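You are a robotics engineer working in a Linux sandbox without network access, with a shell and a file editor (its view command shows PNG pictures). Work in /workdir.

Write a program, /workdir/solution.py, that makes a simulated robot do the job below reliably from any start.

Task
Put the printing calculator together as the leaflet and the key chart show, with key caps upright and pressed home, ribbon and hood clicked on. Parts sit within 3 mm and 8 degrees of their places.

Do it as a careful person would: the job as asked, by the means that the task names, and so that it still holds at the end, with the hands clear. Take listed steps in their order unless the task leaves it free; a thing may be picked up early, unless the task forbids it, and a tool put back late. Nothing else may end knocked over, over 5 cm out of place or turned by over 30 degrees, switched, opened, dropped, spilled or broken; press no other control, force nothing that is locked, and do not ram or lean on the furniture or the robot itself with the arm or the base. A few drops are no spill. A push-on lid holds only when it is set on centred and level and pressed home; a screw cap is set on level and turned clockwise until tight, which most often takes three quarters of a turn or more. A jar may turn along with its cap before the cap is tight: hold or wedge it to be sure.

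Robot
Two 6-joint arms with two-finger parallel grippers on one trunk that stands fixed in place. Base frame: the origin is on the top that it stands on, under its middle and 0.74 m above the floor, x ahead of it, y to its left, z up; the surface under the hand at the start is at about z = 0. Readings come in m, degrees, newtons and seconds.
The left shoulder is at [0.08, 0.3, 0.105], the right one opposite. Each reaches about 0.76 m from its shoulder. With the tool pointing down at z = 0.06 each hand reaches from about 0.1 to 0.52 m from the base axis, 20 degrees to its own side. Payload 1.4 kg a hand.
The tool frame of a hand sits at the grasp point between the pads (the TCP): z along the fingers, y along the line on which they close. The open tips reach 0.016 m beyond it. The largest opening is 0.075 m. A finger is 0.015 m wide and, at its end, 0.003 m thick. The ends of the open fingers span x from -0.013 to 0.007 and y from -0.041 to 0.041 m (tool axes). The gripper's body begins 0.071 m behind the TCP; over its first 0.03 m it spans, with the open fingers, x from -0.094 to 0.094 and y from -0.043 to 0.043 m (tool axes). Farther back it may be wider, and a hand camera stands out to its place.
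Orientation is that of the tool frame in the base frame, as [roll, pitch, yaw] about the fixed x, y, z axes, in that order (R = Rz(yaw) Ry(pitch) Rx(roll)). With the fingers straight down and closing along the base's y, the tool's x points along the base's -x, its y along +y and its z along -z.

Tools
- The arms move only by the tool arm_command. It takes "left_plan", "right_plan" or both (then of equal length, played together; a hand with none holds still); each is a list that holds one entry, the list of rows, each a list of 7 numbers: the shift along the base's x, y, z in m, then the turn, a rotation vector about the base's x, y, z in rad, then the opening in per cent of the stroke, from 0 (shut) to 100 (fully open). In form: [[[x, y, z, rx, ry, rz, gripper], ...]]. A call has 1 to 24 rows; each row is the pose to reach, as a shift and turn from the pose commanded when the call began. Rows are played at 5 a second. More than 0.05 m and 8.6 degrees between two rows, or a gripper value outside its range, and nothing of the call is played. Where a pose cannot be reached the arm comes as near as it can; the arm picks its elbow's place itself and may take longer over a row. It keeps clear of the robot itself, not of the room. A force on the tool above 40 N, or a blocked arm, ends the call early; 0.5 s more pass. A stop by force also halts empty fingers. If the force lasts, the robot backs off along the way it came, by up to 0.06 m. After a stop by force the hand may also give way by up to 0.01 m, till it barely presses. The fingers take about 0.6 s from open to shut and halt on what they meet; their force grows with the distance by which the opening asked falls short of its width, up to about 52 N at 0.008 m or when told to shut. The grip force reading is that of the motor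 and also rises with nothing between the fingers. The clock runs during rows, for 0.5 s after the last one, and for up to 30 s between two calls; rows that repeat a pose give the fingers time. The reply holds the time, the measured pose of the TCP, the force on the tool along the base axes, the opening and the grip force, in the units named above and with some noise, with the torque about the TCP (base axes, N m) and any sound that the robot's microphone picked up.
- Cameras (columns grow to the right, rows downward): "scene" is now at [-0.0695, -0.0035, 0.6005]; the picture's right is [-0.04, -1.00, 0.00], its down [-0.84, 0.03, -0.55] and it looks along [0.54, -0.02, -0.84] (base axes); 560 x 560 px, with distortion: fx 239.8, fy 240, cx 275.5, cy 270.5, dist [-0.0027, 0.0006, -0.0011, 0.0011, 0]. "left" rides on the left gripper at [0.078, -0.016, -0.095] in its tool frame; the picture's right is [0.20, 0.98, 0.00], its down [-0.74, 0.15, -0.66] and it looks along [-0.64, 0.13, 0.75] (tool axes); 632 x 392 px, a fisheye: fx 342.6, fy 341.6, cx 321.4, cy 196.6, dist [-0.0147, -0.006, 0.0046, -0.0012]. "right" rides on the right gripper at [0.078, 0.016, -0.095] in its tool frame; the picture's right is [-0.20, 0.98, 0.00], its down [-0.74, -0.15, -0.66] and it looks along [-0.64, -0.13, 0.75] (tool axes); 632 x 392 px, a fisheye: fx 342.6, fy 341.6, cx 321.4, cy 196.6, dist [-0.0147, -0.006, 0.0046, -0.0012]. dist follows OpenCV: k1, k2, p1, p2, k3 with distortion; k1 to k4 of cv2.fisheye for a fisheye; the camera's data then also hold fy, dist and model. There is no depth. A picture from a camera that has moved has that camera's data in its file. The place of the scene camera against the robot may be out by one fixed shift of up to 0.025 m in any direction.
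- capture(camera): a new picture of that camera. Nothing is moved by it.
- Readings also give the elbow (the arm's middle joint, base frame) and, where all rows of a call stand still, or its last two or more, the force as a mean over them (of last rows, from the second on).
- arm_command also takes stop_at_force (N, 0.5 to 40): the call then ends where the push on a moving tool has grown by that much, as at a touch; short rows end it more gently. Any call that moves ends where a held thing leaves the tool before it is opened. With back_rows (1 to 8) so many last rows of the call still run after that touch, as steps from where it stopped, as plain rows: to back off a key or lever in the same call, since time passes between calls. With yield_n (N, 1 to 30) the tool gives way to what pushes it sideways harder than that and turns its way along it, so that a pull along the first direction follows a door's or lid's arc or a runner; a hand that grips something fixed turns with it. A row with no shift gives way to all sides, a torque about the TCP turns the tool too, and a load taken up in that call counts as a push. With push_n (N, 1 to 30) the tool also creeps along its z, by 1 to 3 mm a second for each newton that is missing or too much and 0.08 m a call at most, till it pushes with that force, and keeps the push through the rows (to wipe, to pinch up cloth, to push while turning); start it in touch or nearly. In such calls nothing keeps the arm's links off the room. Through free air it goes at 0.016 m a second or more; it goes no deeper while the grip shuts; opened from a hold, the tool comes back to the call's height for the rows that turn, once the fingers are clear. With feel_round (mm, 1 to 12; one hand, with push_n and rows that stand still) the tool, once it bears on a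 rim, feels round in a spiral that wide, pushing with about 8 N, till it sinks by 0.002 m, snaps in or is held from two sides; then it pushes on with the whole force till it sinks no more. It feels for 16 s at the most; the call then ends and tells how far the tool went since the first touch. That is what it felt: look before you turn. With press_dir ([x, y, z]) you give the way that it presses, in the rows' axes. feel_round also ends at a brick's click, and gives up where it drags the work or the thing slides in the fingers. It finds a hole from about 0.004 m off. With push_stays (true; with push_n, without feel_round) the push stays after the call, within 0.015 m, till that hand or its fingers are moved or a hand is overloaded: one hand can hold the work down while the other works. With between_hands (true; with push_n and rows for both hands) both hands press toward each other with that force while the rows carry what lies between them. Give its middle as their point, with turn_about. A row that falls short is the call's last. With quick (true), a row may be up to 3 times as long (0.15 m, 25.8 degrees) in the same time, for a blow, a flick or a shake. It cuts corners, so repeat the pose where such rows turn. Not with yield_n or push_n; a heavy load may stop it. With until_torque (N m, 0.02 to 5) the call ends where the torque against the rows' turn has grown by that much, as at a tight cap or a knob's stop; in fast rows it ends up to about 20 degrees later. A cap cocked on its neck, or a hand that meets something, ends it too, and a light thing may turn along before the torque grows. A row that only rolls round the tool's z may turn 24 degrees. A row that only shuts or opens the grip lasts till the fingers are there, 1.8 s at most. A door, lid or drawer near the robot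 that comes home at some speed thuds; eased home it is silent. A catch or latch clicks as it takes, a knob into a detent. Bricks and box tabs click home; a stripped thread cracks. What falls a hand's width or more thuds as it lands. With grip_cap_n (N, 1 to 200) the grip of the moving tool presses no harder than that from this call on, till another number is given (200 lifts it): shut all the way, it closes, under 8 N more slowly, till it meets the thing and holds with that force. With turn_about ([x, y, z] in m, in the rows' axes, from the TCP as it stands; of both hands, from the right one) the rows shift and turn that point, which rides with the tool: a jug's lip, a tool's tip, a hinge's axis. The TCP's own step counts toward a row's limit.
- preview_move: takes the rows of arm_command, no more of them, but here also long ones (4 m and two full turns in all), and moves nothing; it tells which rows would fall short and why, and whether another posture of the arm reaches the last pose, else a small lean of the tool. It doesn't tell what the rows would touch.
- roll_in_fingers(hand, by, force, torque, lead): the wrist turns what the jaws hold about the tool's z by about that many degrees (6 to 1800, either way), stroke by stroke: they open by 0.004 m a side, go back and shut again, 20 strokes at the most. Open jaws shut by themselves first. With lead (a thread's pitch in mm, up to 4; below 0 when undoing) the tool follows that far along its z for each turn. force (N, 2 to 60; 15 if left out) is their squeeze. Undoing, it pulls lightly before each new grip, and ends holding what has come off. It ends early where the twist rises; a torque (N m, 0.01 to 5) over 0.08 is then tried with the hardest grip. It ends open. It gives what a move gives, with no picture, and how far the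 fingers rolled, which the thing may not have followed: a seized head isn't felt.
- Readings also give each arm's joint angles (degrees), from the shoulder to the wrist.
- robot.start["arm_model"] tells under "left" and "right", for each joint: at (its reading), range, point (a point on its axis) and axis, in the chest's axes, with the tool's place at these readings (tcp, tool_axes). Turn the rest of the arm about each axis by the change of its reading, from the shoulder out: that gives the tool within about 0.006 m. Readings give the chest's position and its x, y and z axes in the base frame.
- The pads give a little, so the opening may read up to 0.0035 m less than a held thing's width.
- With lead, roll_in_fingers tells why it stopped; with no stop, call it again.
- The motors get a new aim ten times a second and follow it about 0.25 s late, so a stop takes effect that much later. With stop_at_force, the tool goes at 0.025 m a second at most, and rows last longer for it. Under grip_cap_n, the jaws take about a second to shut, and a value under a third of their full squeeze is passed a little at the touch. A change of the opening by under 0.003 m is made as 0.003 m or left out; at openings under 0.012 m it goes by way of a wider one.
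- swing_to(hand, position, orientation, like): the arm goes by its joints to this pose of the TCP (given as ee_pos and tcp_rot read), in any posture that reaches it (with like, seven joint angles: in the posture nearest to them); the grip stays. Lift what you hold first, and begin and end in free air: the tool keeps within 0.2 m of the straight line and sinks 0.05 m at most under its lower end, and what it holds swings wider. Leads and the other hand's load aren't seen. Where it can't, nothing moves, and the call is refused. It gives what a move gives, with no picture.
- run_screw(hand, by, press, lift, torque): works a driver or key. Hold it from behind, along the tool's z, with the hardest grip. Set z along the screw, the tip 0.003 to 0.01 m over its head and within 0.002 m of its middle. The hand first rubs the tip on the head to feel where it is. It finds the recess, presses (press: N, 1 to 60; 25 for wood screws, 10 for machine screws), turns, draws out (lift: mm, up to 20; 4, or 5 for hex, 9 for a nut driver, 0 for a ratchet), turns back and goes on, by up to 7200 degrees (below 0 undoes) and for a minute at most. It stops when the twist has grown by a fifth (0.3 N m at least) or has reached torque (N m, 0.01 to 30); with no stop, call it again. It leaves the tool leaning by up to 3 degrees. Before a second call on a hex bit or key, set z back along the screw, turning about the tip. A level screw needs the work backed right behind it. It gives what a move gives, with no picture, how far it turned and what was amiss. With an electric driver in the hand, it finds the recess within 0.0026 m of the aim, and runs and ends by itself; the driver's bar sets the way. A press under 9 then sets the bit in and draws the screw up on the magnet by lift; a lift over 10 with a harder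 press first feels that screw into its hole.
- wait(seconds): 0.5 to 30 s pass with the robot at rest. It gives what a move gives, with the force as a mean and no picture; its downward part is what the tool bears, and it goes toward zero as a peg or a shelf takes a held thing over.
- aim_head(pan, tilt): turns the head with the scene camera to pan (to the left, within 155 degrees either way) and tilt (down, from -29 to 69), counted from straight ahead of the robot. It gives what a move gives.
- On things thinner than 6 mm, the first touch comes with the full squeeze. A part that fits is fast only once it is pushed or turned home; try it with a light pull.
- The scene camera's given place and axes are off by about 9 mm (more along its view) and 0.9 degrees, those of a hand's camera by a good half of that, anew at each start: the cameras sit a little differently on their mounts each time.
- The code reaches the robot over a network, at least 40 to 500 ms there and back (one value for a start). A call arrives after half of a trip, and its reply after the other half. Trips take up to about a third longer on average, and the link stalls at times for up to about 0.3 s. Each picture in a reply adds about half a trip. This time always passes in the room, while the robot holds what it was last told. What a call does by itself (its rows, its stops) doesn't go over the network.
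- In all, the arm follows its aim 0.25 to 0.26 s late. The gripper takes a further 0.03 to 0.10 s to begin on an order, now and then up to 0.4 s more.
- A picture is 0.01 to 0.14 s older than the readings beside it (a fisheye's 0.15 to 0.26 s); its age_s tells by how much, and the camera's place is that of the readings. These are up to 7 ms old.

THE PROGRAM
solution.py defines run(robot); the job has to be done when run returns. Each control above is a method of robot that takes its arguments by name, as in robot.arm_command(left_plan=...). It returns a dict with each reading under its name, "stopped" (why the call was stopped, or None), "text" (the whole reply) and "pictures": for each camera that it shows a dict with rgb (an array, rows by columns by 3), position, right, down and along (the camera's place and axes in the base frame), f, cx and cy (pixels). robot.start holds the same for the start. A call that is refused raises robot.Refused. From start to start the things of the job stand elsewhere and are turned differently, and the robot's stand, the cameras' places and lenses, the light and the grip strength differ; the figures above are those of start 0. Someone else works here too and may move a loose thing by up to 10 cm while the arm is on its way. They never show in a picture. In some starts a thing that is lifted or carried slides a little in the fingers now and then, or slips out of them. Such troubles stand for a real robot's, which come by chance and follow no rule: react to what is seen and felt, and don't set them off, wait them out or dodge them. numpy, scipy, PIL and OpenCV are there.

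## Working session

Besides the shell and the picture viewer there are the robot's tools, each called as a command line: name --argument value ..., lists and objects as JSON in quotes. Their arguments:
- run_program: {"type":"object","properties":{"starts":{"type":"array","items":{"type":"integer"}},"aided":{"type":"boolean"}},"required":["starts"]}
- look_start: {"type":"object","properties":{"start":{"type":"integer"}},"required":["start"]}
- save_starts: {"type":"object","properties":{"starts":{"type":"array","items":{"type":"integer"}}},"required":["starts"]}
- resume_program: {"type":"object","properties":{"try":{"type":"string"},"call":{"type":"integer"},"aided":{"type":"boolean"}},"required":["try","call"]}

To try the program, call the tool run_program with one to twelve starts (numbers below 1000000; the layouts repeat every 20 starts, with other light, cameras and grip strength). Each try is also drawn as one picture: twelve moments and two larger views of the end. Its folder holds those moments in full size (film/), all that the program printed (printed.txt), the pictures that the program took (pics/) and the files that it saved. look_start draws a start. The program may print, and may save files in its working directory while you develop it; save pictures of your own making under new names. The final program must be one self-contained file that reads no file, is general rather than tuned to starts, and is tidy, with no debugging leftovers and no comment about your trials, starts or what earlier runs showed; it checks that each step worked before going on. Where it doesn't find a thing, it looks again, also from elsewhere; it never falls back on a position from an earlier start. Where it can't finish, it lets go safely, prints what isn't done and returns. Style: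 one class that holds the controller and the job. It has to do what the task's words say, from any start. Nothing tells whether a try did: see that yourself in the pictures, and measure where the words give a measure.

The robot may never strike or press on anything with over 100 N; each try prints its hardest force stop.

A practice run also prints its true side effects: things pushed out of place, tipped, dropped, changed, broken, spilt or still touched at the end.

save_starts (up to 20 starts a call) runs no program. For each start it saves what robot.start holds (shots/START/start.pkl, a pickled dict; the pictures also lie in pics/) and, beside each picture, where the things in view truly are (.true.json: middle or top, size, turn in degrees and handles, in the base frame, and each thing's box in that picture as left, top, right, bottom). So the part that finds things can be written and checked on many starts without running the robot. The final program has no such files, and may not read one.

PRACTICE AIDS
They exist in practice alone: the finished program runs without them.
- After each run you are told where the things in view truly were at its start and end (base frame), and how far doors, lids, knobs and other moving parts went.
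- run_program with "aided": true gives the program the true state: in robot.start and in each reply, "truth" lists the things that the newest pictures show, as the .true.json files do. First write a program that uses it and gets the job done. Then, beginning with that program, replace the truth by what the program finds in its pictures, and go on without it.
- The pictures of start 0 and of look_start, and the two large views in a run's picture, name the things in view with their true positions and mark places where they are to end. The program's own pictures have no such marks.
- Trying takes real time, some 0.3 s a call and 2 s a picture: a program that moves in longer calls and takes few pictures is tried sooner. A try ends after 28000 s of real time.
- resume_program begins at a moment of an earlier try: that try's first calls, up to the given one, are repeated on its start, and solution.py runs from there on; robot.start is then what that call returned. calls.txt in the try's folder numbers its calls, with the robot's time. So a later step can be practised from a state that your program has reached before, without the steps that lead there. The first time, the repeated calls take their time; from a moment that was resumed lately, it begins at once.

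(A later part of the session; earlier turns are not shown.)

```bash
cd /workdir && cat src/c_shapes.py src/d_spot.py
```

```text
# ---------------------------------------------------------------- the things

TRAY_FLOOR, TRAY_RIM, TRAY_HALF = 4.0, 11.0, np.array([135.0, 110.0])
DECK = 50.0
BOARD_FOOT = 134.0
KEY_CHART = (('7', '8', '9', '-'), ('4', '5', '6', '+'), ('1', '2', '3', 'T'), (None, '0', None, None))
KEY_COLUMNS = (52.0, 21.0, -10.0, -50.0)
KEY_ROWS = ((-12.0, 44.0), (-43.0, 38.0), (-74.0, 32.0), (-105.0, 26.0))
KEY_COLOURS = {'-': (205, 45, 45), '+': (45, 95, 205), 'T': (50, 170, 90)}
STEM_PLATE, STEM_TOP = 6.45, 14.0
PAD = np.array([0.8, 0.0, 8.1])  # in the tool frame: the middle of where the finger tips hold a thing
TIP = np.array([4.0, 0.0, 13.1])  # and where the shut fingers press
WIDEST = 75.0

WHITE, CREAM, BLACK, STEEL = (225, 225, 225), (230, 225, 190), (30, 32, 38), (150, 152, 155)
INKY = (150, 55, 60)
CASE, KEYPAD, FINGER, GROUND = (125, 145, 160), (48, 50, 60), (22, 24, 24), (125, 115, 95)


UNDERLINE = (1.0, -3, -4.7, 3, -4.7)
SOCKET = [(3.2, -1.7, -1.7, 1.7, -1.7, 1.7, 1.7, -1.7, 1.7, -1.7, -1.7, 1.7, 1.7)]
PRINTS = {
    '0': [(1.3, 0, 4.6, 1.8, 3.7, 2.6, 1.4, 2.6, -1.4, 1.8, -3.7, 0, -4.6, -1.8, -3.7, -2.6, -1.4, -2.6, 1.4,
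           -1.8, 3.7, 0, 4.6)],
    '1': [(1.3, -2.4, 3, 0.2, 4.5, 0.2, -4.5), (1.1, -2.6, -4.6, 2.8, -4.6)],
    '2': [(1.3, -2.5, 2.7, -1.7, 4.1, 0, 4.6, 1.8, 4, 2.4, 2.3, 1.5, 0.3, -1.6, -2.4, -2.7, -4.5, 2.7, -4.5)],
    '3': [(1.3, -2.5, 2.8, -1.6, 4.2, 0, 4.6, 1.8, 4, 2.4, 2.4, 1.5, 0.7, -0.6, 0.1, 1.7, -0.5, 2.7, -2.2, 2, -4,
           0, -4.6, -1.8, -4.1, -2.7, -2.6)],
    '4': [(1.2, 1.6, -4.6, 1.6, 4.5, -3, -2.2, 3.1, -2.2)],
    '5': [(1.3, 2.3, 4.5, -2, 4.5, -2.3, 0.1, 0.3, 1.2, 2.1, 0.3, 2.7, -1.7, 2, -3.8, 0, -4.6, -1.8, -4.1, -2.6, -2.9)],
    '6': [(1.1, 1.9, 3.9, 0.2, 4.9, -1.4, 4, -2.1, 1.2, -1.6, -1.6, 0.1, -2.6, 1.6, -2, 2.2, -0.2, 1.6, 1.5, 0.2, 2.1,
           -2, 0.8), UNDERLINE],
    '7': [(1.3, -2.7, 4.5, 2.7, 4.5, 0.9, 1.3, -0.3, -1.7, -0.7, -4.6)],
    '8': [(1.1, 0, 1.3, -1.9, 2.4, -1.7, 4.2, 0, 4.9, 1.7, 4.2, 1.9, 2.4, 0, 1.3, -2.1, 0.2, -1.9, -1.9, 0, -2.6,
           1.9, -1.9, 2.1, 0.2, 0, 1.3), UNDERLINE],
    '9': [(1.1, -1.9, -1.6, -0.2, -2.6, 1.4, -1.7, 2.1, 1.1, 1.6, 3.9, -0.1, 4.9, -1.6, 4.3, -2.2, 2.5, -1.6, 0.8,
           -0.2, 0.2, 2, 1.5), UNDERLINE],
    '-': [(2.2, -3.7, 0, 3.7, 0)],
    '+': [(2.2, -3.7, 0, 3.7, 0), (2.2, 0, -3.7, 0, 3.7)],
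    'T': [(2, -3.8, 4.3, 3.8, 4.3), (2.4, 0, 4, 0, -4.2)],
    'ribbon': [(1.2, -6, 2.5, -6, -2.5), (1.2, -3.5, -2.5, -3.5, 2.5, 0.2, -2.5, 0.2, 2.5), (1.2, 2.8, 2.5, 2.8, -2.5),
               (1.2, 6.2, 2.5, 3.2, 0, 6.4, -2.5)],
    'hood': [(3.7, -30, 0, 30, 0)],
}


def block(xs, ys, zs):
    return [(x, y, z) for x in xs for y in ys for z in zs]


def square(x, y, half, *levels):
    return block((x - half, x + half), (y - half, y + half), levels)


def calculator_model():
    solids = [solid(block((4.65, 127.8), (-81.45, 81.45), (0, DECK)), CASE),
              solid(block((-123.7, -120.3), (-76.3, 76.3), (0, 19.7)), CASE),
              solid(block((51.15, 58.8), (-29.8, 29.8), (DECK, DECK + 8.8)), (110, 110, 112)),
              solid(square(35, 0, 2.9, DECK, DECK + 6.3), STEEL, spacing=1.5)]
    cheek = ((-123.7, 0), (-123.7, 26.1), (4.65, 48.4), (4.65, 0))
    rail = ((-2.85, 0), (2.85, 0), (-2.85, 5.1), (2.85, 5.1), (-0.5, 7.5), (0.5, 7.5))
    prong = ((10.9, 23.5), (4.7, 23.5), (4.7, 32), (8.4, 38.8), (10.9, 38.8))
    for s in (1, -1):
        fork = (s * 30.7, s * 34.4)
        solids += [solid([(x, s * y, z) for x, z in cheek for y in (76.3, 81.45)], CASE),
                   solid([(x, s * 53.45 + y, DECK + z) for x in (16.8, 61.1) for y, z in rail], BLACK, 0.8),
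                   solid(block((96.1, 117.9), fork, (DECK, DECK + 23.5)), STEEL, 0.75)]
        solids += [solid([(107 + t * x, y, DECK + z) for x, z in prong for y in fork], STEEL, 0.75) for t in (1, -1)]
    for (x, z), keys in zip(KEY_ROWS, KEY_CHART):
        solids.append(solid(block((x - 15.5, x + 16.65), (-76.3, 76.3), (0, z)), KEYPAD, 0.3))
        for y, key in zip(KEY_COLUMNS, keys):
            if key:
                peg = square(x, y, 2.76, z + STEM_PLATE, z + 12.6) + square(x, y, 1.9, z + STEM_TOP)
                solids += [solid(square(x, y, 5.4, z, z + STEM_PLATE), STEEL, 0.2, 2.1), solid(peg, STEEL, 0.6, 2)]
    return model_of(solids)


def finger_rings(opening, side):
    """Cross-sections of a finger in the tool frame, from its tip to its root."""
    rings = ((13.1, -5.4, 7.0, -0.2, 2.75), (-13.6, -28.6, 6.85, 0.65, 7.5),
             (-50.8, -62.8, 6.7, 3.3, 23.1), (-62.0, -62.8, 6.7, 3.3, 23.1))
    return [block((x0, x1), (side * (opening / 2 + y0), side * (opening / 2 + y1)), (z,))
            for z, x0, x1, y0, y1 in rings]


def hand_model(opening):
    solids = [solid(block((-90, 12), (-65, 65), (-100, -62)), FINGER, 1, 0)]
    for side in (1, -1):
        rings = finger_rings(opening, side)
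        solids += [solid(a + b, FINGER, 1) for a, b in zip(rings, rings[1:])]
    return model_of(solids, backdrop=(120, 120, 120))


def cylinder(radius, half, sides):
    angles = np.linspace(0, 2 * np.pi, sides, endpoint=False)
    return [(radius * np.cos(a), y, radius * np.sin(a)) for a in angles for y in (-half, half)]


def room_model():
    """What the hand has to stay off: the table, and the boards that lean behind the calculator."""
    board = [(x, y, z) for x, z in ((BOARD_FOOT, 0), (BOARD_FOOT + 230, 400), (900, 0)) for y in (-900, 900)]
    floor = block((-900, 900), (-900, 900), (-50, 0))
    return model_of([solid(corners, GROUND, spacing=0) for corners in (board, floor)])


def rim_model():
    x, y = TRAY_HALF
    walls = [wall for s in (1, -1) for wall in (((s * (x - 4), s * x), (-y, y)), ((-x, x), (s * (y - 4), s * y)))]
    return model_of([solid(block(*wall, (0, TRAY_RIM)), GROUND, spacing=10) for wall in walls])


@lru_cache(maxsize=None)
def hand_points(*openings):
    """Points under the gripper's body, and on the fingers at these openings, in the tool frame."""
    body = [grid(spread(94, 11.75), spread(60, 15), [-71]), grid(spread(48, 12) - 40, spread(60, 15), [-62])]
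    return np.vstack(body + [hand_model(min(opening, WIDEST)).points for opening in openings])


def clearance(points, scene, least=15.0):
    """How far, up to least, the points stay from the bodies of a scene, which lists (model, pose)."""
    for model, T in scene:
        local = apply(inv(T), points)
        for body in model.solids:
            near = local[((local - body.centre) ** 2).sum(1) < (body.radius + least) ** 2]
            least = (near @ body.planes[:, :3].T + body.planes[:, 3]).max(1).min(initial=least)
    return least


def freedom(T, openings, scene):
    """A score for how well a hand at T stays off each thing of a scene."""
    points = apply(T, hand_points(*openings))
    free = np.array([clearance(points, [thing], 6) for thing in scene])
    return 12 - 2 * (6 - free).sum() if free.min() > -1 else -np.inf


def box(size, colour):
    half = np.array(size) / 2 - 0.2
    return solid(block(*zip(-half, half)), colour, 0.55, min(size) / 8.5)


def spool(y):
    return solid([(x, y + z, 7.3) for x, _, z in cylinder(7.2, 1, 16)[::2]] + [(0, y, 7.4)], KEY_COLOURS['-'], 1, 2)


def part_of(name, size, colour, foot, symmetry, solids=None, **handling):
    """A part's own frame lies at its middle, turned as it is to sit on the calculator.

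    tips: how far above its underside the fingers end; lane: the x up to which it may be carried across, in front
    of nooks that it could fall into; hover: a height over its seat at which it touches nothing; entry: the height
    at which it stands when it misses its mount; gate: a height at which it has passed between guides on its way
    down; press: the force that clicks it on; rides: how far it rides up between the fingers as they shut.
    """
    half = np.array(size) / 2
    return Record(name=name, half=half, colour=colour, kind=(size, colour), symmetry=symmetry, marks=PRINTS.get(name),
                  model=model_of(solids or [box(size, colour)], shadowed=True), turn=np.eye(4),
                  seat=shifted(*foot) @ shifted(z=half[2]), fitted=False, disturbed=False, last_seen=None,
                  home=[], tried=[], searches=0,
                  **{'gate': None, 'rolls': False, 'rides': 0, **handling})


def parts_in_order():
    ribbon = [box((22, 56, 15), KEYPAD), spool(17), spool(-17)]
    roll = [solid(cylinder(24, 28, 36), WHITE, 0.8, 4), solid(cylinder(4, 40, 12), BLACK, 0.8, 2)]
    parts = [part_of('ribbon', (22, 56, 15), INKY, (35, 0, DECK), 360, ribbon,
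                     label=(5, 8), tips=6, lane=80, hover=17, entry=7, press=24),
             part_of('hood', (52, 120, 24), CREAM, (39, 0, DECK), 180,
                     label=(8, 42), tips=10, lane=80, hover=23, entry=7.5, press=24),
             part_of('roll', (48, 56, 48), WHITE, (107, 0, DECK + 3.8), 180, roll,
                     tips=12, lane=-30, hover=41, entry=10, gate=26, press=0, rolls=True)]
    for (x, z), keys in zip(KEY_ROWS, KEY_CHART):
        parts += [part_of(key, (17, 50 if key == '0' else 17, 13), KEY_COLOURS.get(key, WHITE), (x, y, z + 7),
                          {'+': 90, '-': 180, '0': 180}.get(key, 360),
                          label=(6.5, 6), tips=4, lane=max(x - 30, -105), hover=13, entry=6.8, press=14, rides=1.8)
                  for y, key in zip(KEY_COLUMNS, keys) if key]
    return parts


def body_colour(part):
    return part.model.solids[0].tones.max(0)


def postures(part):
    """Stand-ins for a part that has tumbled: its bare shape, flat and on its side; turn is the part's own frame."""
    shapes = []
    for turn in (np.eye(4), turned(y=90)):
        half, colour = np.abs(turn[:3, :3]) @ part.half, body_colour(part)
        bare = dict(half=half, turn=turn, colour=colour, model=model_of([box(2 * half, colour)], shadowed=True))
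        shapes.append(Record(**{**vars(part), **({} if part.rolls else bare), 'marks': None}))
    return shapes[:1] if part.rolls else shapes


def grasps_on(shape, yaws, leans, tips):
    """Ways to take a shape: the tool in its frame, the width between the pads, and how awkward each is.

    A roll may be taken from any side round its axis, or by its ends, above the spindle.
    """
    for yaw, lean, tip in grid(yaws, leans, tips):
        by_ends = shape.rolls and yaw % 180 == 0
        height = 5 * np.cos(np.radians(lean)) + 6.2 * np.sin(np.radians(abs(lean))) + tip + 20 * by_ends - shape.half[2]
        width = 2 * shape.half[0 if yaw % 180 else 1]
        for tilt in spread(24 * (shape.rolls and not by_ends), 12) if width < WIDEST - 15 else ():
            grasp = turned(y=tilt) @ shifted(z=height) @ downward(yaw, lean) @ shifted(*-PAD)
            yield grasp, width, 0.15 * (abs(lean) + abs(tilt)) + 0.03 * abs(yaw) + tip - tips[0] + 6 * by_ends


def work_left(shape, T):
    """A score for what is still to be done about a part after its stand-in is let go at T, just above a tray."""
    T = T @ shape.turn
    if shape.rolls:
        return 60 * abs(T[2, 1]) + 10 * abs(T[0, 1])
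    upward = T[2, :3] / np.abs(shape.half @ shape.turn[:3, :3])
    _, second, first = np.argsort(np.abs(upward))
    unsure = 12 * abs(upward[second] / upward[first])
    if first == 2 and upward[2] > 0:
        return unsure + 0.1 * abs((heading(T) + shape.symmetry / 2) % shape.symmetry - shape.symmetry / 2)
    on_end = first == 1 and shape.half[1] > 20
    return unsure + (120 if on_end else 80 if first == 2 else 40 + 15 * abs(T[0, 2]))
# ---------------------------------------------------------------- finding loose parts

def flattened(view, T, half, step):
    """The pixels of a patch in the plane z = 0 of a pose in the camera; its x runs up and its y to the left."""
    x, y = np.meshgrid(-spread(half[0], step), -spread(half[1], step), indexing='ij')
    points = apply(T, np.dstack([x, y, 0 * x]))
    return points, project(view, points)


def print_image(marks, half, step, blur):
    """Strokes, each a width and a run of points (to the right, upward), as ink on a patch."""
    fine = np.zeros([round(2 * h / step + 1) * 4 for h in half], np.uint8)
    for width, *path in marks:
        points = (np.reshape(path, (-1, 2)) * [1, -1] / step * 4 + np.array(fine.shape[::-1]) / 2 - 0.5) * 16
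        cv2.polylines(fine, [np.round(points).astype(np.int32)], False, 255, round(width / step * 4), cv2.LINE_AA, 4)
    ink = cv2.resize(fine, None, fx=0.25, fy=0.25, interpolation=cv2.INTER_AREA).astype(np.float32)
    return cv2.GaussianBlur(ink, (0, 0), sigmaX=blur[1], sigmaY=blur[0])


def fine_detail(image):
    return image - cv2.GaussianBlur(image, (0, 0), 3.2)


def print_match(view, T, part, margin=(1.5, 1.5), step=0.5):
    """How well the top of a thing at T shows the part's print, and the pose near T that centres the print."""
    pixels = flattened(view, T @ shifted(z=part.half[2]), np.add(part.label, margin), step)[1]
    blur = [1.1 / max(norm(np.diff(pixels, axis=axis), axis=2).mean(), 0.1) for axis in (0, 1)]
    patch = fine_detail(np.log(sample(view.rgb, pixels).mean(2) + 14))
    ink = fine_detail(print_image(part.marks, part.label, step, blur)) * (1 if min(part.colour) < 128 else -1)
    scores = cv2.matchTemplate(patch, ink, cv2.TM_CCOEFF_NORMED)
    return scores.max(), T @ shifted(*(margin - step * np.array(np.unravel_index(scores.argmax(), scores.shape))))


def print_matches(view, T, parts):
    """For each part, how well a thing at T shows its print, and the turn at which it does."""
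    return {part.name: max((print_match(view, T @ turned(z=turn), part)[0], turn)
                           for turn in range(0, 360, 90 if part.half[0] == part.half[1] else 180)) for part in parts}


def tint(rgb):
    """Colour on a scale where hue counts for more than light and shade."""
    level = np.log(np.add(rgb, 14.0))
    return 3 * level - 2 * level.mean(-1, keepdims=True)


def plan_view(view, level, hiding, step=2.0):
    """A level around the camera as seen from straight above, and where it is in plain sight."""
    middle = shifted(*inv(view.frame)[:2, 3], level)
    points, pixels = flattened(view, view.frame @ middle, (300, 300), step)
    coarse = unit(points[::2, ::2])
    hidden = (cast(hiding, coarse.reshape(-1, 3))[2] >= 0).reshape(coarse.shape[:2])
    hidden = cv2.resize(cv2.dilate(hidden.astype(np.uint8), None), points.shape[:2])
    known = inside(view, pixels, 1) & (hidden == 0) & (apply(inv(view.room), points)[..., 0] < BOARD_FOOT)
    return Record(middle=middle, step=step, tint=tint(sample(view.rgb, pixels)), known=known)


def blobs(plan, part, count):
    """Poses at which something of the part's size and colour stands out from the ground on every side."""
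    image = np.dstack([plan.known * (plan.tint @ unit(tint(part.colour) - tint(GROUND))), plan.known]).astype('f4')
    size, centre = plan.known.shape, (np.array(plan.known.shape) - 1) / 2
    length = np.round(1.6 * part.half[:2] / plan.step).astype(int)
    reach = np.round(np.add.outer(part.half[:2], [-6, 0.5 * part.half[2] + 6]) / plan.step).astype(int)
    yaws = np.arange(0, 90, 45) if length[0] == length[1] else np.arange(0, 180, 15)
    scores = []
    for yaw in yaws:
        turn = cv2.getRotationMatrix2D(centre, -float(yaw), 1)
        squared = cv2.warpAffine(image, turn, size)
        strips = np.array([[np.roll(blurred, sign * offset, axis) for offset in reach[axis]]
                           for axis, blurred in enumerate((cv2.blur(squared, (length[1], 5)),
                                                           cv2.blur(squared, (5, length[0])))) for sign in (1, -1)])
        means, seen = strips[..., 0] / (strips[..., 1] + 1e-6), (strips[..., 1] > 0.25).all(1)
        contrasts = np.where(seen, np.tanh(means[:, 0] - means[:, 1]), 0.2)
        score = np.where(seen.sum(0) > 2, contrasts.min(0) + contrasts.mean(0) / 2, 0)
        scores.append(cv2.warpAffine(score.astype('f4'), turn, size, flags=cv2.WARP_INVERSE_MAP))
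    best, found = cv2.GaussianBlur(np.max(scores, 0), (0, 0), 1.5), []
    while len(found) < count and best.max() > 0.15:
        row, column = np.unravel_index(best.argmax(), size)
        yaw = yaws[np.argmax([score[row, column] for score in scores])]
        found.append(plan.middle @ shifted(*(centre - [row, column]) * plan.step) @ turned(z=yaw))
        cv2.circle(best, (int(column), int(row)), int(1.3 * reach[:, 1].min()), 0, -1)
    return found


def trays_near(view, T):
    """The pose near T, if there is one, whose outline parts a tray's brown from the table's green."""
    redness = tint(view.rgb) @ [1, -1, 0]
    ring = grid(spread(1, 0.1), spread(1, 0.1))
    ring = ring[np.abs(ring).max(1) > 0.95]
    for step in (6, 1):
        poses = around(T, spread(10 * step, step), spread(10 * step, step), [0], spread(2 * step, step / 2))
        seen = view.frame @ poses
        inner, outer = (sample(redness, project(view, np.c_[ring * (TRAY_HALF + side * (step + 1)), 0 * ring[:, 0] + TRAY_RIM]
                                                @ seen[:, :3, :3].transpose(0, 2, 1) + seen[:, None, :3, 3]))
                        for side in (-1, 1))
        scores = np.clip(inner - outer, -0.6, 0.6).mean(1)
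        T = poses[scores.argmax()]
    return T, scores.max()


RESTING = (10, 10, 1, 0.003, 0.003, 0.2)


def poses_near(T, doubt):
    return around(T, spread(doubt, doubt / 7), spread(doubt, doubt / 7), yaw=spread(12, 6))


def outline_near(view, part, guess, doubt):
    """Fits the outline of the part's kind to something that rests within doubt of a guess in the camera."""
    starts = [search(view, part.model, T, poses_near(T, doubt), view.hiding, 1, 1.5)[0]
              for T in around(guess, yaw=(-30, 0, 30) if part.half[0] == part.half[1] else (0,))]
    starts += search(view, part.model, guess, poses_near(guess, doubt / 3), view.hiding, 1, 1.5)
    return best_of(fit(view, part.model, T, view.hiding, RESTING, (4, 3)) for T in starts)


def locate(view, part, guess, candidates, slack):
    """The part's pose in the camera: of the outlines that fit near a guess, the one that also shows its print."""
    starts = [guess] + search(view, part.model, guess, candidates, view.hiding, 2, 1.5)
    if part.marks:
        starts.append(print_match(view, guess, part, np.round(0.4 * part.half[:2]) + 4)[1])
    fits = [fit(view, part.model, T, view.hiding, slack, (4, 3), guess) for T in starts]
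    for found in fits:
        found.match = print_match(view, found.pose, part)[0] if part.marks else found.share
    return max(fits, key=lambda found: found.share + 2 * found.match)


def misread(view, part, found, parts):
    """Whether a thing that was located as the part plainly shows another print, or the print turned."""
    alike = [other for other in parts if other.kind == part.kind and part.marks]
    return any(match > max(0.6, found.match + 0.1) for match, _ in print_matches(view, found.pose, alike).values())


def identify(view, kind, guess):
    """The sighting of a thing near the guess, with what it reads as among parts of one kind; or None."""
    found = outline_near(view, kind[0], view.frame @ guess, 8 + 0.3 * kind[0].half.max())
    if found.share < 0.45 or found.count < 25 or not inside(view, project(view, found.pose[:3, 3]), 1):
        return None
    matches = {kind[0].name: (found.share, 0)}
    if kind[0].marks:
        matches = print_matches(view, found.pose, kind)
        part = max(kind, key=lambda p: matches[p.name])
        T = found.pose @ turned(z=matches[part.name][1])
        found = locate(view, part, T, poses_near(T, 4), RESTING)
        matches = print_matches(view, found.pose, kind)
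    best = max(matches.values())[0]
    if found.share < 0.5 or best < 0.55:
        return None
    return Record(pose=inv(view.frame) @ found.pose, shape=kind[0], matches=matches, best=best,
                  trust=best - norm(found.pose[:3, 3]) / 1500)


def reads_as(sighting, part):
    return sighting.matches.get(part.name, [0])[0] == sighting.best


def sightings_in(view, parts, earlier):
    """Everything in a picture that looks like one of the parts, or lies where one was seen earlier."""
    plan, kinds, sightings = plan_view(view, TRAY_FLOOR + 10, view.hiding), {}, []
    for part in parts:
        kinds.setdefault(part.kind, []).append(part)
    for key, kind in kinds.items():
        for guess in [s.pose for s in earlier if s.shape.kind == key] + blobs(plan, kind[0], len(kind) + 4):
            sightings.append(identify(view, kind, shifted(z=TRAY_FLOOR + kind[0].half[2] - guess[2, 3]) @ guess))
    return distinct(filter(None, sightings))


def distinct(sightings):
    """Of sightings at one spot, the most trustworthy."""
    kept = []
    for new in sorted(sightings, key=lambda s: -s.trust):
        if all(clearance(new.pose[None, :3, 3], [(old.shape.model, old.pose)]) > 3 for old in kept):
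            kept.append(new)
    return kept


# ---------------------------------------------------------------- finding parts that have tumbled

TUMBLED = (5, 5, 5, 0.25, 0.25, 0.25)
LYING = (5, 5, 2, 0.01, 0.01, 0.25)


def novelties(view, earlier, part):
    """Scores and lines of sight of things with the part's size and colour that no earlier view shows there."""
    now = tint(view.rgb)
    ground = np.median(now, (0, 1))
    colour = tint(body_colour(part)) - ground
    likeness = np.clip(1.5 * (now - ground) @ colour / (colour @ colour) - 0.3, 0, 1)
    change = np.min([norm(cv2.GaussianBlur(now - tint(old.rgb), (0, 0), 0.8), axis=2) for old in earlier], 0)
    size = np.sqrt(part.half[0] * part.half[1]) * view.focal[0] / norm(view.frame[:3, 3])
    score = cv2.GaussianBlur(likeness * np.clip(3 * change - 0.4, 0, 1), (0, 0), 0.7 * size)
    peaks = (score == cv2.dilate(score, np.ones((round(1.5 * size) * 2 + 1,) * 2))) & (score > 0.1)
    return zip(score[peaks], rays(view, np.argwhere(peaks)[:, ::-1]) @ view.frame[:3, :3])


def resting_places(eye, sight, part, scene):
    """The points of a line of sight, from far to near, at which the part's middle may rest on things of the scene."""
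    depth = cast([(model, shifted(*-eye) @ T) for model, T in scene], sight[None])[0][0]
    line = eye + np.outer(min(depth, 2000) - np.arange(0, 120, 2), sight)
    free = np.array([clearance(point[None], scene, 50) for point in line])
    least, middling, _ = np.sort(part.half)
    far, near = (np.argmax(free >= radius) for radius in (least, middling + 8))
    return np.linspace(line[far], line[max(far, near)], 2 + max(0, near - far) // 7)


def fit_across(views, shape, T, slack):
    """Fits a pose against the calculator to several pictures, one after the other."""
    doubt, shares = np.diag(np.square(slack)), []
    for view in views:
        found = fit(view, shape.model, view.frame @ T, view.hiding, doubt, (5, 3))
        T = inv(view.frame) @ found.pose
        doubt = np.linalg.inv(np.linalg.inv(doubt) + found.information / 2) + np.diag(np.repeat([0.7, 0.01], 3) ** 2)
        shares.append(found.share * min(1, found.count / 20))
    return Record(shape=shape, pose=T, share=np.mean(shares))


def faces_shown(views, part, T):
    """How well a part at T shows its print on top, or its socket underneath."""
    underside, matches = Record(half=part.half, marks=SOCKET, colour=WHITE, label=(6, 6)), [0.35]
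    for view in views if part.marks else ():
        seen = view.frame @ T
        facing = -unit(seen[:3, 3]) @ seen[:3, 2]
        if facing > 0.2:
            matches.append(print_matches(view, seen, [part])[part.name][0])
        elif facing < -0.2:
            matches.append(print_match(view, seen @ turned(y=180), underside)[0])
    return np.mean(matches)


def settle(views, shape, T, flat):
    """Fits a stand-in that lies near T, flat on the ground or else anyhow."""
    view, T = views[0], views[0].frame @ T
    T = search(view, shape.model, T, poses_near(T, 5 + 0.3 * shape.half.max()), view.hiding, 1, 1.5)[0]
    found = fit_across(views, shape, inv(view.frame) @ T, LYING if flat else TUMBLED)
    return Record(**vars(found), flat=flat, merit=found.share + 0.12 * flat)


def tumbled_pose(views, part, places):
    """The stand-in, and its pose, that best explain pictures of a part that lies anyhow near one of the places."""
    slant, fits = min(30, 300 / part.half.max()), []
    tilts = [turned(x=angle) for angle in spread(84 if part.rolls else 42 * (part.half[1] > 20), 21)]
    if not part.rolls:
        tilts += [turned(slant * np.cos(a), slant * np.sin(a)) for a in np.radians(np.arange(0, 360, 60))]
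    for shape in postures(part):
        starts = [(place, tilt, False) for place in places for tilt in tilts]
        if places[0][2] < shape.half[2] + 14:
            starts.append(((*places[0][:2], TRAY_FLOOR / 2 + shape.half[2]), np.eye(4), True))
        fits += [settle(views, shape, shifted(*place) @ turned(z=yaw) @ tilt, flat) for place, tilt, flat in starts
                 for yaw in np.arange(-90, 0 if shape.half[0] == shape.half[1] else 90, 22.5)]
    for order in (views[::-1], views):
        fits += [settle(order, f.shape, shifted(z=share * part.half.min()) @ f.pose, f.flat)
                 for f in by_merit(fits)[:8] for share in ((0,) if f.flat else (-0.6, 0, 0.6))]
    choices = [Record(**{**vars(f), 'shape': Record(**{**vars(f.shape), 'turn': turn}),
                         'merit': f.merit + 0.4 * faces_shown(views, part, f.pose @ turn)})
               for f in by_merit(fits)[:20] for turn in (f.shape.turn, f.shape.turn @ turned(y=180))]
    return by_merit(choices)[0]
```

```bash
cd /workdir && sed -n 1,400p src/e_job.py
```

```text
# ---------------------------------------------------------------- the job

ATTEMPTS = 12
TRAVEL_HEIGHT = 130.0
SEARCH_VIEWS = [(x, y) for x in (-100, 30, -40, -170) for y in (240, -240, 130, -130, 360, -360, 0)]
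REST_SPOTS = [(x, y) for x in (-90, -60, -30, 0, 30) for y in (195, 225, 255, 285, -235, -260, -285)]
QUARTERS = (0, 90, -90, 180)
DOWN = np.array([0.0, 0.0, -1.0, 0.0, 0.0, 0.0])


class Setback(Exception):
    """A step did not work."""


class CalculatorAssembly:
    """Finds the calculator and its loose parts with the cameras and fits the parts one by one."""

    def __init__(self, robot):
        self.robot, self.readings = robot, robot.start
        self.calculator, self.surroundings, self.parts = calculator_model(), room_model(), parts_in_order()
        self.world, self.room, self.sightings = np.eye(4), None, []
        self.scene_frame, self.scene_views = None, []
        self.oriented = self.clicked = False
        self.arms = [Record(hand=hand, side=side, grip=WIDEST, held=None, parked=False, eye=None,
                            chain=chain_of(robot.start['arm_model'][hand], np.array(robot.start['chest position'])),
                            error=np.zeros(len(ERROR_SPREAD)), doubt=np.diag(ERROR_SPREAD ** 2))
                     for hand, side in (('left', 1), ('right', -1))]

    # ------------------------------------------------------------ what is known

    def opening(self, arm):
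        return self.readings[arm.hand + '_opening'] * 1000

    def joints(self, arm):
        return np.radians(self.readings[arm.hand + '_joint angles'])[JOINTS]

    def reading(self, arm):
        """The tool's pose in the base frame, as the motors tell it."""
        position = np.array(self.readings[arm.hand + '_ee_pos']) * 1000
        return shifted(*position) @ turned(*self.readings[arm.hand + '_tcp_rot'])

    def tool(self, arm):
        """Where the tool is believed to be."""
        return inv(self.world) @ stepped(self.reading(arm), error_basis(arm.chain, self.joints(arm)) @ arm.error)

    def aim_for(self, arm, goal):
        """The reading at which the tool will be at the goal, with the joint angles and the room that they leave."""
        joints, _ = solve_joints(arm.chain, self.world @ goal)
        aim = stepped(self.world @ goal, -error_basis(arm.chain, joints) @ arm.error)
        joints, room = solve_joints(arm.chain, aim, joints)
        return Record(pose=aim, joints=joints, room=room)

    def nearer_arm(self, x, y):
        return self.arms[0 if apply(self.world, [x, y, 0])[1] > 0 else 1]

    def outward(self, arm, T):
        """The level direction from the arm's shoulder to a pose."""
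        return unit((T[:3, 3] - apply(inv(self.world), arm.chain.points[0])) * [1, 1, 0])

    def leaning(self, arm, T, degrees):
        """T turned so that what pointed down points that much away from the arm's shoulder."""
        return stepped(T, np.r_[0, 0, 0, np.radians(degrees) * np.cross(self.outward(arm, T), UP)])

    def fitted_parts(self, frame=np.eye(4)):
        return [(part.model, frame @ part.seat) for part in self.parts if part.fitted]

    def fixed_things(self):
        return [(self.surroundings, self.room), (self.calculator, np.eye(4))] + self.fitted_parts()

    def obstacles(self):
        return self.fixed_things() + [(seen.shape.model, seen.pose) for seen in self.sightings if seen.best > 0.7]

    # ------------------------------------------------------------ motion

    def rows(self, arm, steps):
        rows = [[*map(float, step[:3] / 1000), *map(float, step[3:]), arm.grip / WIDEST * 100] for step in steps]
        return {arm.hand + '_plan': [rows]}

    def command(self, arm, steps):
        """Plays steps from the pose last commanded, and attends to what is heard and felt meanwhile."""
        self.readings = self.robot.arm_command(**self.rows(arm, steps))
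        arm.parked, hold, text = False, arm.held, self.readings['text']
        if 'snap' in text or 'pop' in text:
            self.clicked = text.rfind('snap') > text.rfind('pop')
        if hold and self.opening(arm) < hold.width - 5:
            arm.held, hold.part.last_seen = None, self.tool(arm) @ hold.in_hand
            raise Setback(f'{hold.part.name} has slipped out of the fingers')
        if self.readings['stopped']:
            raise Setback(self.readings['stopped'])

    def set_grip(self, arm, opening):
        arm.grip = min(opening, WIDEST)
        self.command(arm, [np.zeros(6)] * 4)

    def move(self, arm, *goals, pace=35.0):
        """Takes the tool along straight lines through the goals."""
        path = [self.reading(arm)]
        for goal in goals:
            path += line(path[-1], self.aim_for(arm, goal).pose, pace)
        for first in range(0, len(path) - 1, 23):
            steps = [step_between(path[first], T) for T in path[first + 1:first + 24]]
            self.command(arm, steps + steps[-1:])
            distance, angle = gap_between(self.reading(arm), stepped(path[first], steps[-1]))
            if 'out of reach' in self.readings['text'] and (distance > 20 or angle > 5):
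                raise Setback(f'the {arm.hand} hand fell short')

    def halfway(self, arm, start, end):
        """The pose between two others; a wide turn goes round the way that the joints allow."""
        middle = stepped(start, step_between(start, end) / 2)
        first, last = self.aim_for(arm, start).joints, self.aim_for(arm, end).joints
        if gap_between(start, end)[1] > 120 or np.degrees(abs(last - first)[-1]) > 120:
            middle[:3, :3] = (inv(self.world) @ forward(arm.chain, (first + last) / 2)[0])[:3, :3]
        return middle

    def within_reach(self, arm, goal):
        """The goal, leaning outward as far as the wrist needs to get there; or None."""
        goals = (self.leaning(arm, goal, lean) for lean in range(0, 45, 4))
        return next((T for T in goals if self.aim_for(arm, T).room > 5), None)

    def route(self, arm, goal):
        """Poses that lead up, across above everything on the table, and down to the goal."""
        start, end = (shifted(z=max(0, TRAVEL_HEIGHT - T[2, 3])) @ T for T in (self.tool(arm), goal))
        tops = [self.within_reach(arm, T) for T in (start, self.halfway(arm, start, end), end)]
        return [T for T in tops if T is not None] + [goal]

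    def travel(self, arm, goal):
        self.move(arm, *self.route(arm, goal))

    def low_route(self, arm, goal, lane):
        """Poses that take a held part across in front of a lane's x, no higher than it must go."""
        hold, start, scene = arm.held, self.tool(arm), self.obstacles()
        points = np.vstack([hand_points(hold.width), apply(hold.in_hand, hold.shape.model.points)])
        tallest = max([2 * p.half[2] for p in self.parts if not p.fitted and p is not hold.part] + [8])

        def lift_over(T):
            least = max(0, TRAY_FLOOR + tallest + 10 - apply(T, points)[:, 2].min())
            lifts = least + np.arange(0, 100, 5)
            return next((h for h in lifts if clearance(apply(T, points) + h * UP, scene) > 9), lifts[-1])

        corners = [shifted(x=min(0, lane - (T @ hold.in_hand)[0, 3]), z=min(0, start[2, 3] - T[2, 3])) @ T
                   for T in (self.halfway(arm, start, goal), goal)]
        path = [start] + [T for a, b in zip([start] + corners, corners + [goal]) for T in line(a, b, 20)]
        lifts = [lift_over(T) for T in path]
        path = [shifted(z=max(lifts[max(0, k - 1):k + 2])) @ T for k, T in enumerate(path)]
        return [T for T in (self.within_reach(arm, T) for T in path) if T is not None] + [goal]

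    def carry(self, arm, goal):
        """Takes a held part where a fall would do least harm: low, and along its lane as far as the arm can."""
        for lane in arm.held.part.lane + np.array([0, 30, 60, np.inf]):
            goals = self.low_route(arm, goal, lane)
            if self.can_pass(arm, [shifted(x=-8) @ T for T in goals]):
                break
        self.move(arm, *goals, pace=25)

    def can_pass(self, arm, goals):
        """Whether the arm gets through the goals without meeting the robot's own body."""
        steps = [step_between(self.reading(arm), self.aim_for(arm, T).pose) for T in goals]
        return not any('fall short' in self.robot.preview_move(**self.rows(arm, steps[first:first + 24]))['text']
                       for first in range(0, len(steps), 24))

    def can_go(self, arm, goal):
        """Whether the arm gets to the goal from above, and a little nearer."""
        self.make_way_for(arm)
        nearer = shifted(*-6 * self.outward(arm, goal)) @ goal
        return self.can_pass(arm, self.route(arm, shifted(z=40) @ goal) + [nearer])

    def rise(self, arm, height):
        self.move(arm, shifted(z=height) @ self.tool(arm), pace=12)

    def creep(self, arm, step, lift):
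        """A small exact step: it ends by way of a lift, where a fading wiggle takes the stiction out of the joints."""
        wiggle = forward(arm.chain, self.joints(arm))[1] @ np.radians([1.2, 0, 0, 0, 1.5, 1.5])
        top = step - lift * DOWN
        steps = [-0.7 * max(top[2], 0) * DOWN]
        steps += [top + wiggle * share for share in (1, 1, -0.8, -0.8, 0.6, 0.6, -0.4, -0.4, 0.25, 0.25, -0.12)]
        self.command(arm, steps + [step - lift * share * DOWN for share in np.linspace(0.9, 0, 11) ** 1.3] + [step])

    def push_down(self, arm, force):
        """Pushes straight down and eases off again: each soft joint is wound up by just its share of the load."""
        joints = self.joints(arm)
        T, J = forward(arm.chain, joints)
        windup = J.T @ (force * DOWN) / JOINT_STIFFNESS
        shares = (0.2, 0.4, 0.6, 0.8, 0.9, 1, 1, 1, 1, 0.75, 0.5, 0.25, 0, 0)
        self.command(arm, [step_between(T, forward(arm.chain, joints + share * windup)[0]) for share in shares])

    def park(self, arm):
        if not arm.parked:
            self.travel(arm, inv(self.world) @ shifted(260, 420 * arm.side, 150) @ downward(lean=10))
            arm.parked = True

    def make_way_for(self, arm):
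        for other in self.arms:
            if other is not arm:
                self.park(other)

    # ------------------------------------------------------------ seeing

    def picture(self, camera):
        return view_of(self.robot.capture(camera=camera)['pictures'][camera])

    def look(self, arm):
        """A picture from the hand, with the calculator's frame and the fingers placed in the camera."""
        view = self.picture(arm.hand)
        view.frame = arm.eye @ inv(self.tool(arm))
        view.hiding = [(hand_model(self.opening(arm)), arm.eye)]
        return view

    def find_calculator(self):
        """Places the calculator's frame roughly, from the scene camera."""
        for arm in self.arms:
            self.park(arm)
        for tilt in (57, 50, 64):
            self.robot.aim_head(pan=0, tilt=tilt)
            view = self.picture('scene')
            ahead = inv(view.read) @ shifted(350)
            starts = [T for yaw in spread(30, 6) for T in search(view, self.calculator, ahead @ turned(z=yaw), around(
                ahead, spread(150, 6), spread(240, 6), yaw=[yaw]), count=2, blur=1.5)]
            found = best_of(fit(view, self.calculator, T, self.fitted_parts(T), (40, 40, 15, 0.004, 0.004, 0.1), (5, 3))
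                            for T in starts)
            if found.share > 0.55:
                self.move_frame(inv(self.world) @ view.read @ found.pose)
                self.room = np.eye(4) if self.room is None else self.room
                self.scene_frame, self.scene_views = found.pose, self.scene_views or [view]
                return
        raise Setback('the calculator is not to be seen')

    def move_frame(self, T):
        """Lets the calculator's frame follow the calculator, which is found at T."""
        T = shifted(*T[:2, 3]) @ turned(z=heading(T))
        self.world, self.room = self.world @ T, None if self.room is None else inv(T) @ self.room
        for sighting in self.sightings:
            sighting.pose = inv(T) @ sighting.pose

    def calibrate_eye(self, arm):
        """Finds how the hand's camera sits on its mount, from the fingers in its picture."""
        nominal = inv(camera_mount(arm.side))
        shifts = twists(grid(spread(21, 1.5), spread(21, 1.5), spread(20, 4), [0], [0], [0])) @ nominal
        view, opening = view_of(self.robot.start['pictures'][arm.hand]), self.robot.start[arm.hand + '_opening'] * 1000
        for height in (150, 120, 90, None):
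            hand = hand_model(opening)
            found = best_of(fit(view, hand, T, slack=(6, 6, 6, 0.01, 0.01, 0.01), prior=nominal, reaches=(8, 4, 3))
                            for T in search(view, hand, nominal, shifts, blur=3))
            if found.share > 0.6:
                arm.eye = found.pose
                return
            if height:
                self.travel(arm, shifted(-60, 240 * arm.side, height) @ downward(lean=20))
                view, opening = self.picture(arm.hand), self.opening(arm)
        raise Setback(f'the {arm.hand} camera does not show the fingers')

    def register(self, view, doubt=8):
        """Lines the view's frame up with the calculator, if it shows; a big correction needs a good match."""
        hiding, wide = view.hiding + self.fitted_parts(view.frame), doubt > 10
        shifts = spread(doubt, 3 if wide else 2)
        guesses = around(view.frame, shifts, shifts, *((spread(12, 6), spread(2, 2)) if wide else ()))
        found = best_of(fit(view, self.calculator, T, hiding, reaches=(8, 5, 3))
                        for T in search(view, self.calculator, view.frame, guesses, hiding, 6 if wide else 2, 2.5))
        distance, angle = gap_between(inv(view.frame), inv(found.pose))
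        share, count = (0.35, 80) if distance < 5.5 and angle < 2 else (0.55, 150)
        if found.share < share or found.count < count:
            return False
        view.frame = found.pose
        return True

    def learn(self, arm, view):
        """Learns the arm's errors from a registered view; a jump means that the calculator has moved."""
        tool = inv(view.frame) @ arm.eye
        distance, angle = gap_between(self.tool(arm), tool)
        if self.oriented and (distance > 7 or angle > 2.5):
            self.move_frame(self.tool(arm) @ inv(tool))
        H = error_basis(arm.chain, self.joints(arm))
        surprise = step_between(self.reading(arm), self.world @ tool) - H @ arm.error
        gain = arm.doubt @ H.T @ np.linalg.inv(H @ arm.doubt @ H.T + np.diag(np.repeat([0.8, 0.003], 3) ** 2))
        arm.error, arm.doubt = arm.error + gain @ surprise, arm.doubt - gain @ H @ arm.doubt

    def look_near(self, arm):
        """A picture from the hand that is lined up with the calculator if the hand is near it."""
        view, (x, y) = self.look(arm), self.tool(arm)[:2, 3]
        if abs(x) < 150 and abs(y) < 125 and self.register(view):
            self.learn(arm, view)
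        view.room = view.frame @ self.room
        view.hiding += [(self.calculator, view.frame), *self.fitted_parts(view.frame)]
        return view

    def calibrate_arm(self, arm):
        """Looks at the calculator from several sides to learn where the hand truly is."""
        seen, arm.doubt = 0, np.diag(ERROR_SPREAD ** 2)
        for x, y, yaw in ((-80, 70, 0), (-40, 0, 0), (-50, 40, -80), (-110, 30, -20), (-60, 110, -50), (-100, 0, 0)):
            goal = self.within_reach(arm, shifted(x, y * arm.side, TRAVEL_HEIGHT) @ downward(yaw * arm.side))
            if goal is not None and seen < 3:
                self.travel(arm, goal)
                view = self.look(arm)
                if self.register(view, 10 if seen else 54):
                    self.learn(arm, view)
                    seen += 1
        if seen < 2:
            raise Setback(f'the {arm.hand} hand does not see the calculator')

    def orient(self):
        """Finds the calculator, tunes both arms to it and looks over the trays."""
        self.sightings = []
        self.find_calculator()
        for arm in self.arms:
            self.make_way_for(arm)
            if arm.eye is None:
                self.calibrate_eye(arm)
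            self.set_grip(arm, WIDEST)
            self.calibrate_arm(arm)
            for x in (-100, -85, -70, -55):
                if self.survey(x, 240 * arm.side):
                    break
            self.survey(30, 240 * arm.side)
        self.oriented = True

    # ------------------------------------------------------------ finding the parts

    def scan(self, view, expected=()):
        """Notes the loose parts that stand upright in a picture, and returns these sightings."""
        fresh = sightings_in(view, [part for part in self.parts if not part.fitted], expected)
        self.sightings = distinct(fresh + self.sightings)
        return fresh

    def survey(self, x, y):
        """Scans the table from above a place, with the fingers shut and out of the way, if a hand gets there."""
        arm = self.nearer_arm(x, y)
        goal = self.within_reach(arm, shifted(x, y, TRAVEL_HEIGHT) @ downward())
        if goal is None or x > apply(self.room, [BOARD_FOOT, y, 0])[0] - 60 or not self.can_go(arm, goal):
            return False
        arm.grip = 0
        self.travel(arm, goal)
        self.scan(self.look_near(arm))
        return True

    def likeliest(self, part):
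        """The sighting that may best be the part, if any may."""
        def odds(s):
            return s.trust - 4 * (s.best - s.matches[part.name][0])
        return max((s for s in self.sightings if part.name in s.matches and odds(s) > 0.2), key=odds, default=None)

    def forget(self, T, reach=10):
        self.sightings = [sighting for sighting in self.sightings if gap_between(sighting.pose, T)[0] > reach]

    def upright(self, part, sighting):
        """The part's pose in a sighting; of the turns that look alike, the one next to its turn on the calculator."""
        yaw = heading(sighting.pose) + sighting.matches[part.name][1]
        return shifted(*sighting.pose[:3, 3]) @ turned(z=(yaw + 45) % part.symmetry - 45)

    def hover_over(self, hold):
        self.make_way_for(hold.arm)
        hold.part.tried.append((hold.arm.hand, hold.grasp))
        hold.arm.grip = min(hold.width + hold.spare, WIDEST)
        self.travel(hold.arm, shifted(z=30 + hold.shape.half[2]) @ hold.source @ hold.grasp)
        return self.look_near(hold.arm)

    def check_sighting(self, part, sighting):
        """Brings an open hand above a sighting; returns the hold if it is the part indeed.

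        Where there seems to be no room for the hand, the things round the part are to be looked at afresh.
        """
        self.forget(sighting.pose)
        source = part.last_seen = self.upright(part, sighting)
        hold = self.plan_fitting(part, source) or self.plan_setting_down(part, part, source)
        if hold is None:
            self.forget(source, 120)
            return None
        for seen in self.scan(self.hover_over(hold), [sighting]):
            if reads_as(seen, part) and seen.best > 0.62:
                hold.source = self.upright(part, seen)
                distance, angle = gap_between(source, hold.source)
                if distance < 8 and angle < 12:
                    self.forget(seen.pose)
                    return hold
        return None

    def views_of(self, place):
        """Pictures of a place from two sides, from close by."""
        views, scene, arm = [], self.obstacles(), self.nearer_arm(*place[:2])
        for yaws in ((0, 20, -20), (-75, 75, -50, 50), (50, -50)):
            goals = (self.leaning(arm, shifted(*place), lean) @ shifted(z=height) @ downward(yaw * arm.side, 10)
                     for lean, yaw, height in grid((0, -10, 12, 24, 36), yaws, (60, 85, 110)))
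            goal = next((T for T in goals if len(views) < 2 and self.aim_for(arm, T).room > 5
                         and clearance(apply(T, hand_points(0)), scene) > 10 and self.can_go(arm, T)), None)
            if goal is not None:
                arm.grip = 0
                self.travel(arm, goal)
                views.append(self.look_near(arm))
        return views

    def suspects(self, part):
        """Runs of places where the part may have got to: what is new to the scene camera, and where it has been."""
        for arm in self.arms:
            self.park(arm)
        view, scene, last = self.picture('scene'), self.fixed_things(), part.last_seen[:3, 3]
        view.frame = self.scene_frame
        found = [(score, resting_places(inv(view.frame)[:3, 3], sight, part, scene))
                 for score, sight in novelties(view, self.scene_views, part)]
        for place in [last] + [apply(self.room, [*spot, 0]) for spot in part.home]:
            if all(norm(places[:, :2] - place[:2], axis=1).min() > 6 for _, places in found):
                found.append((0.1, resting_places(place + 100 * UP, -UP, part, scene)))
        found.sort(key=lambda new: norm(new[1][0][:2] - last[:2]) / 400 - new[0])
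```

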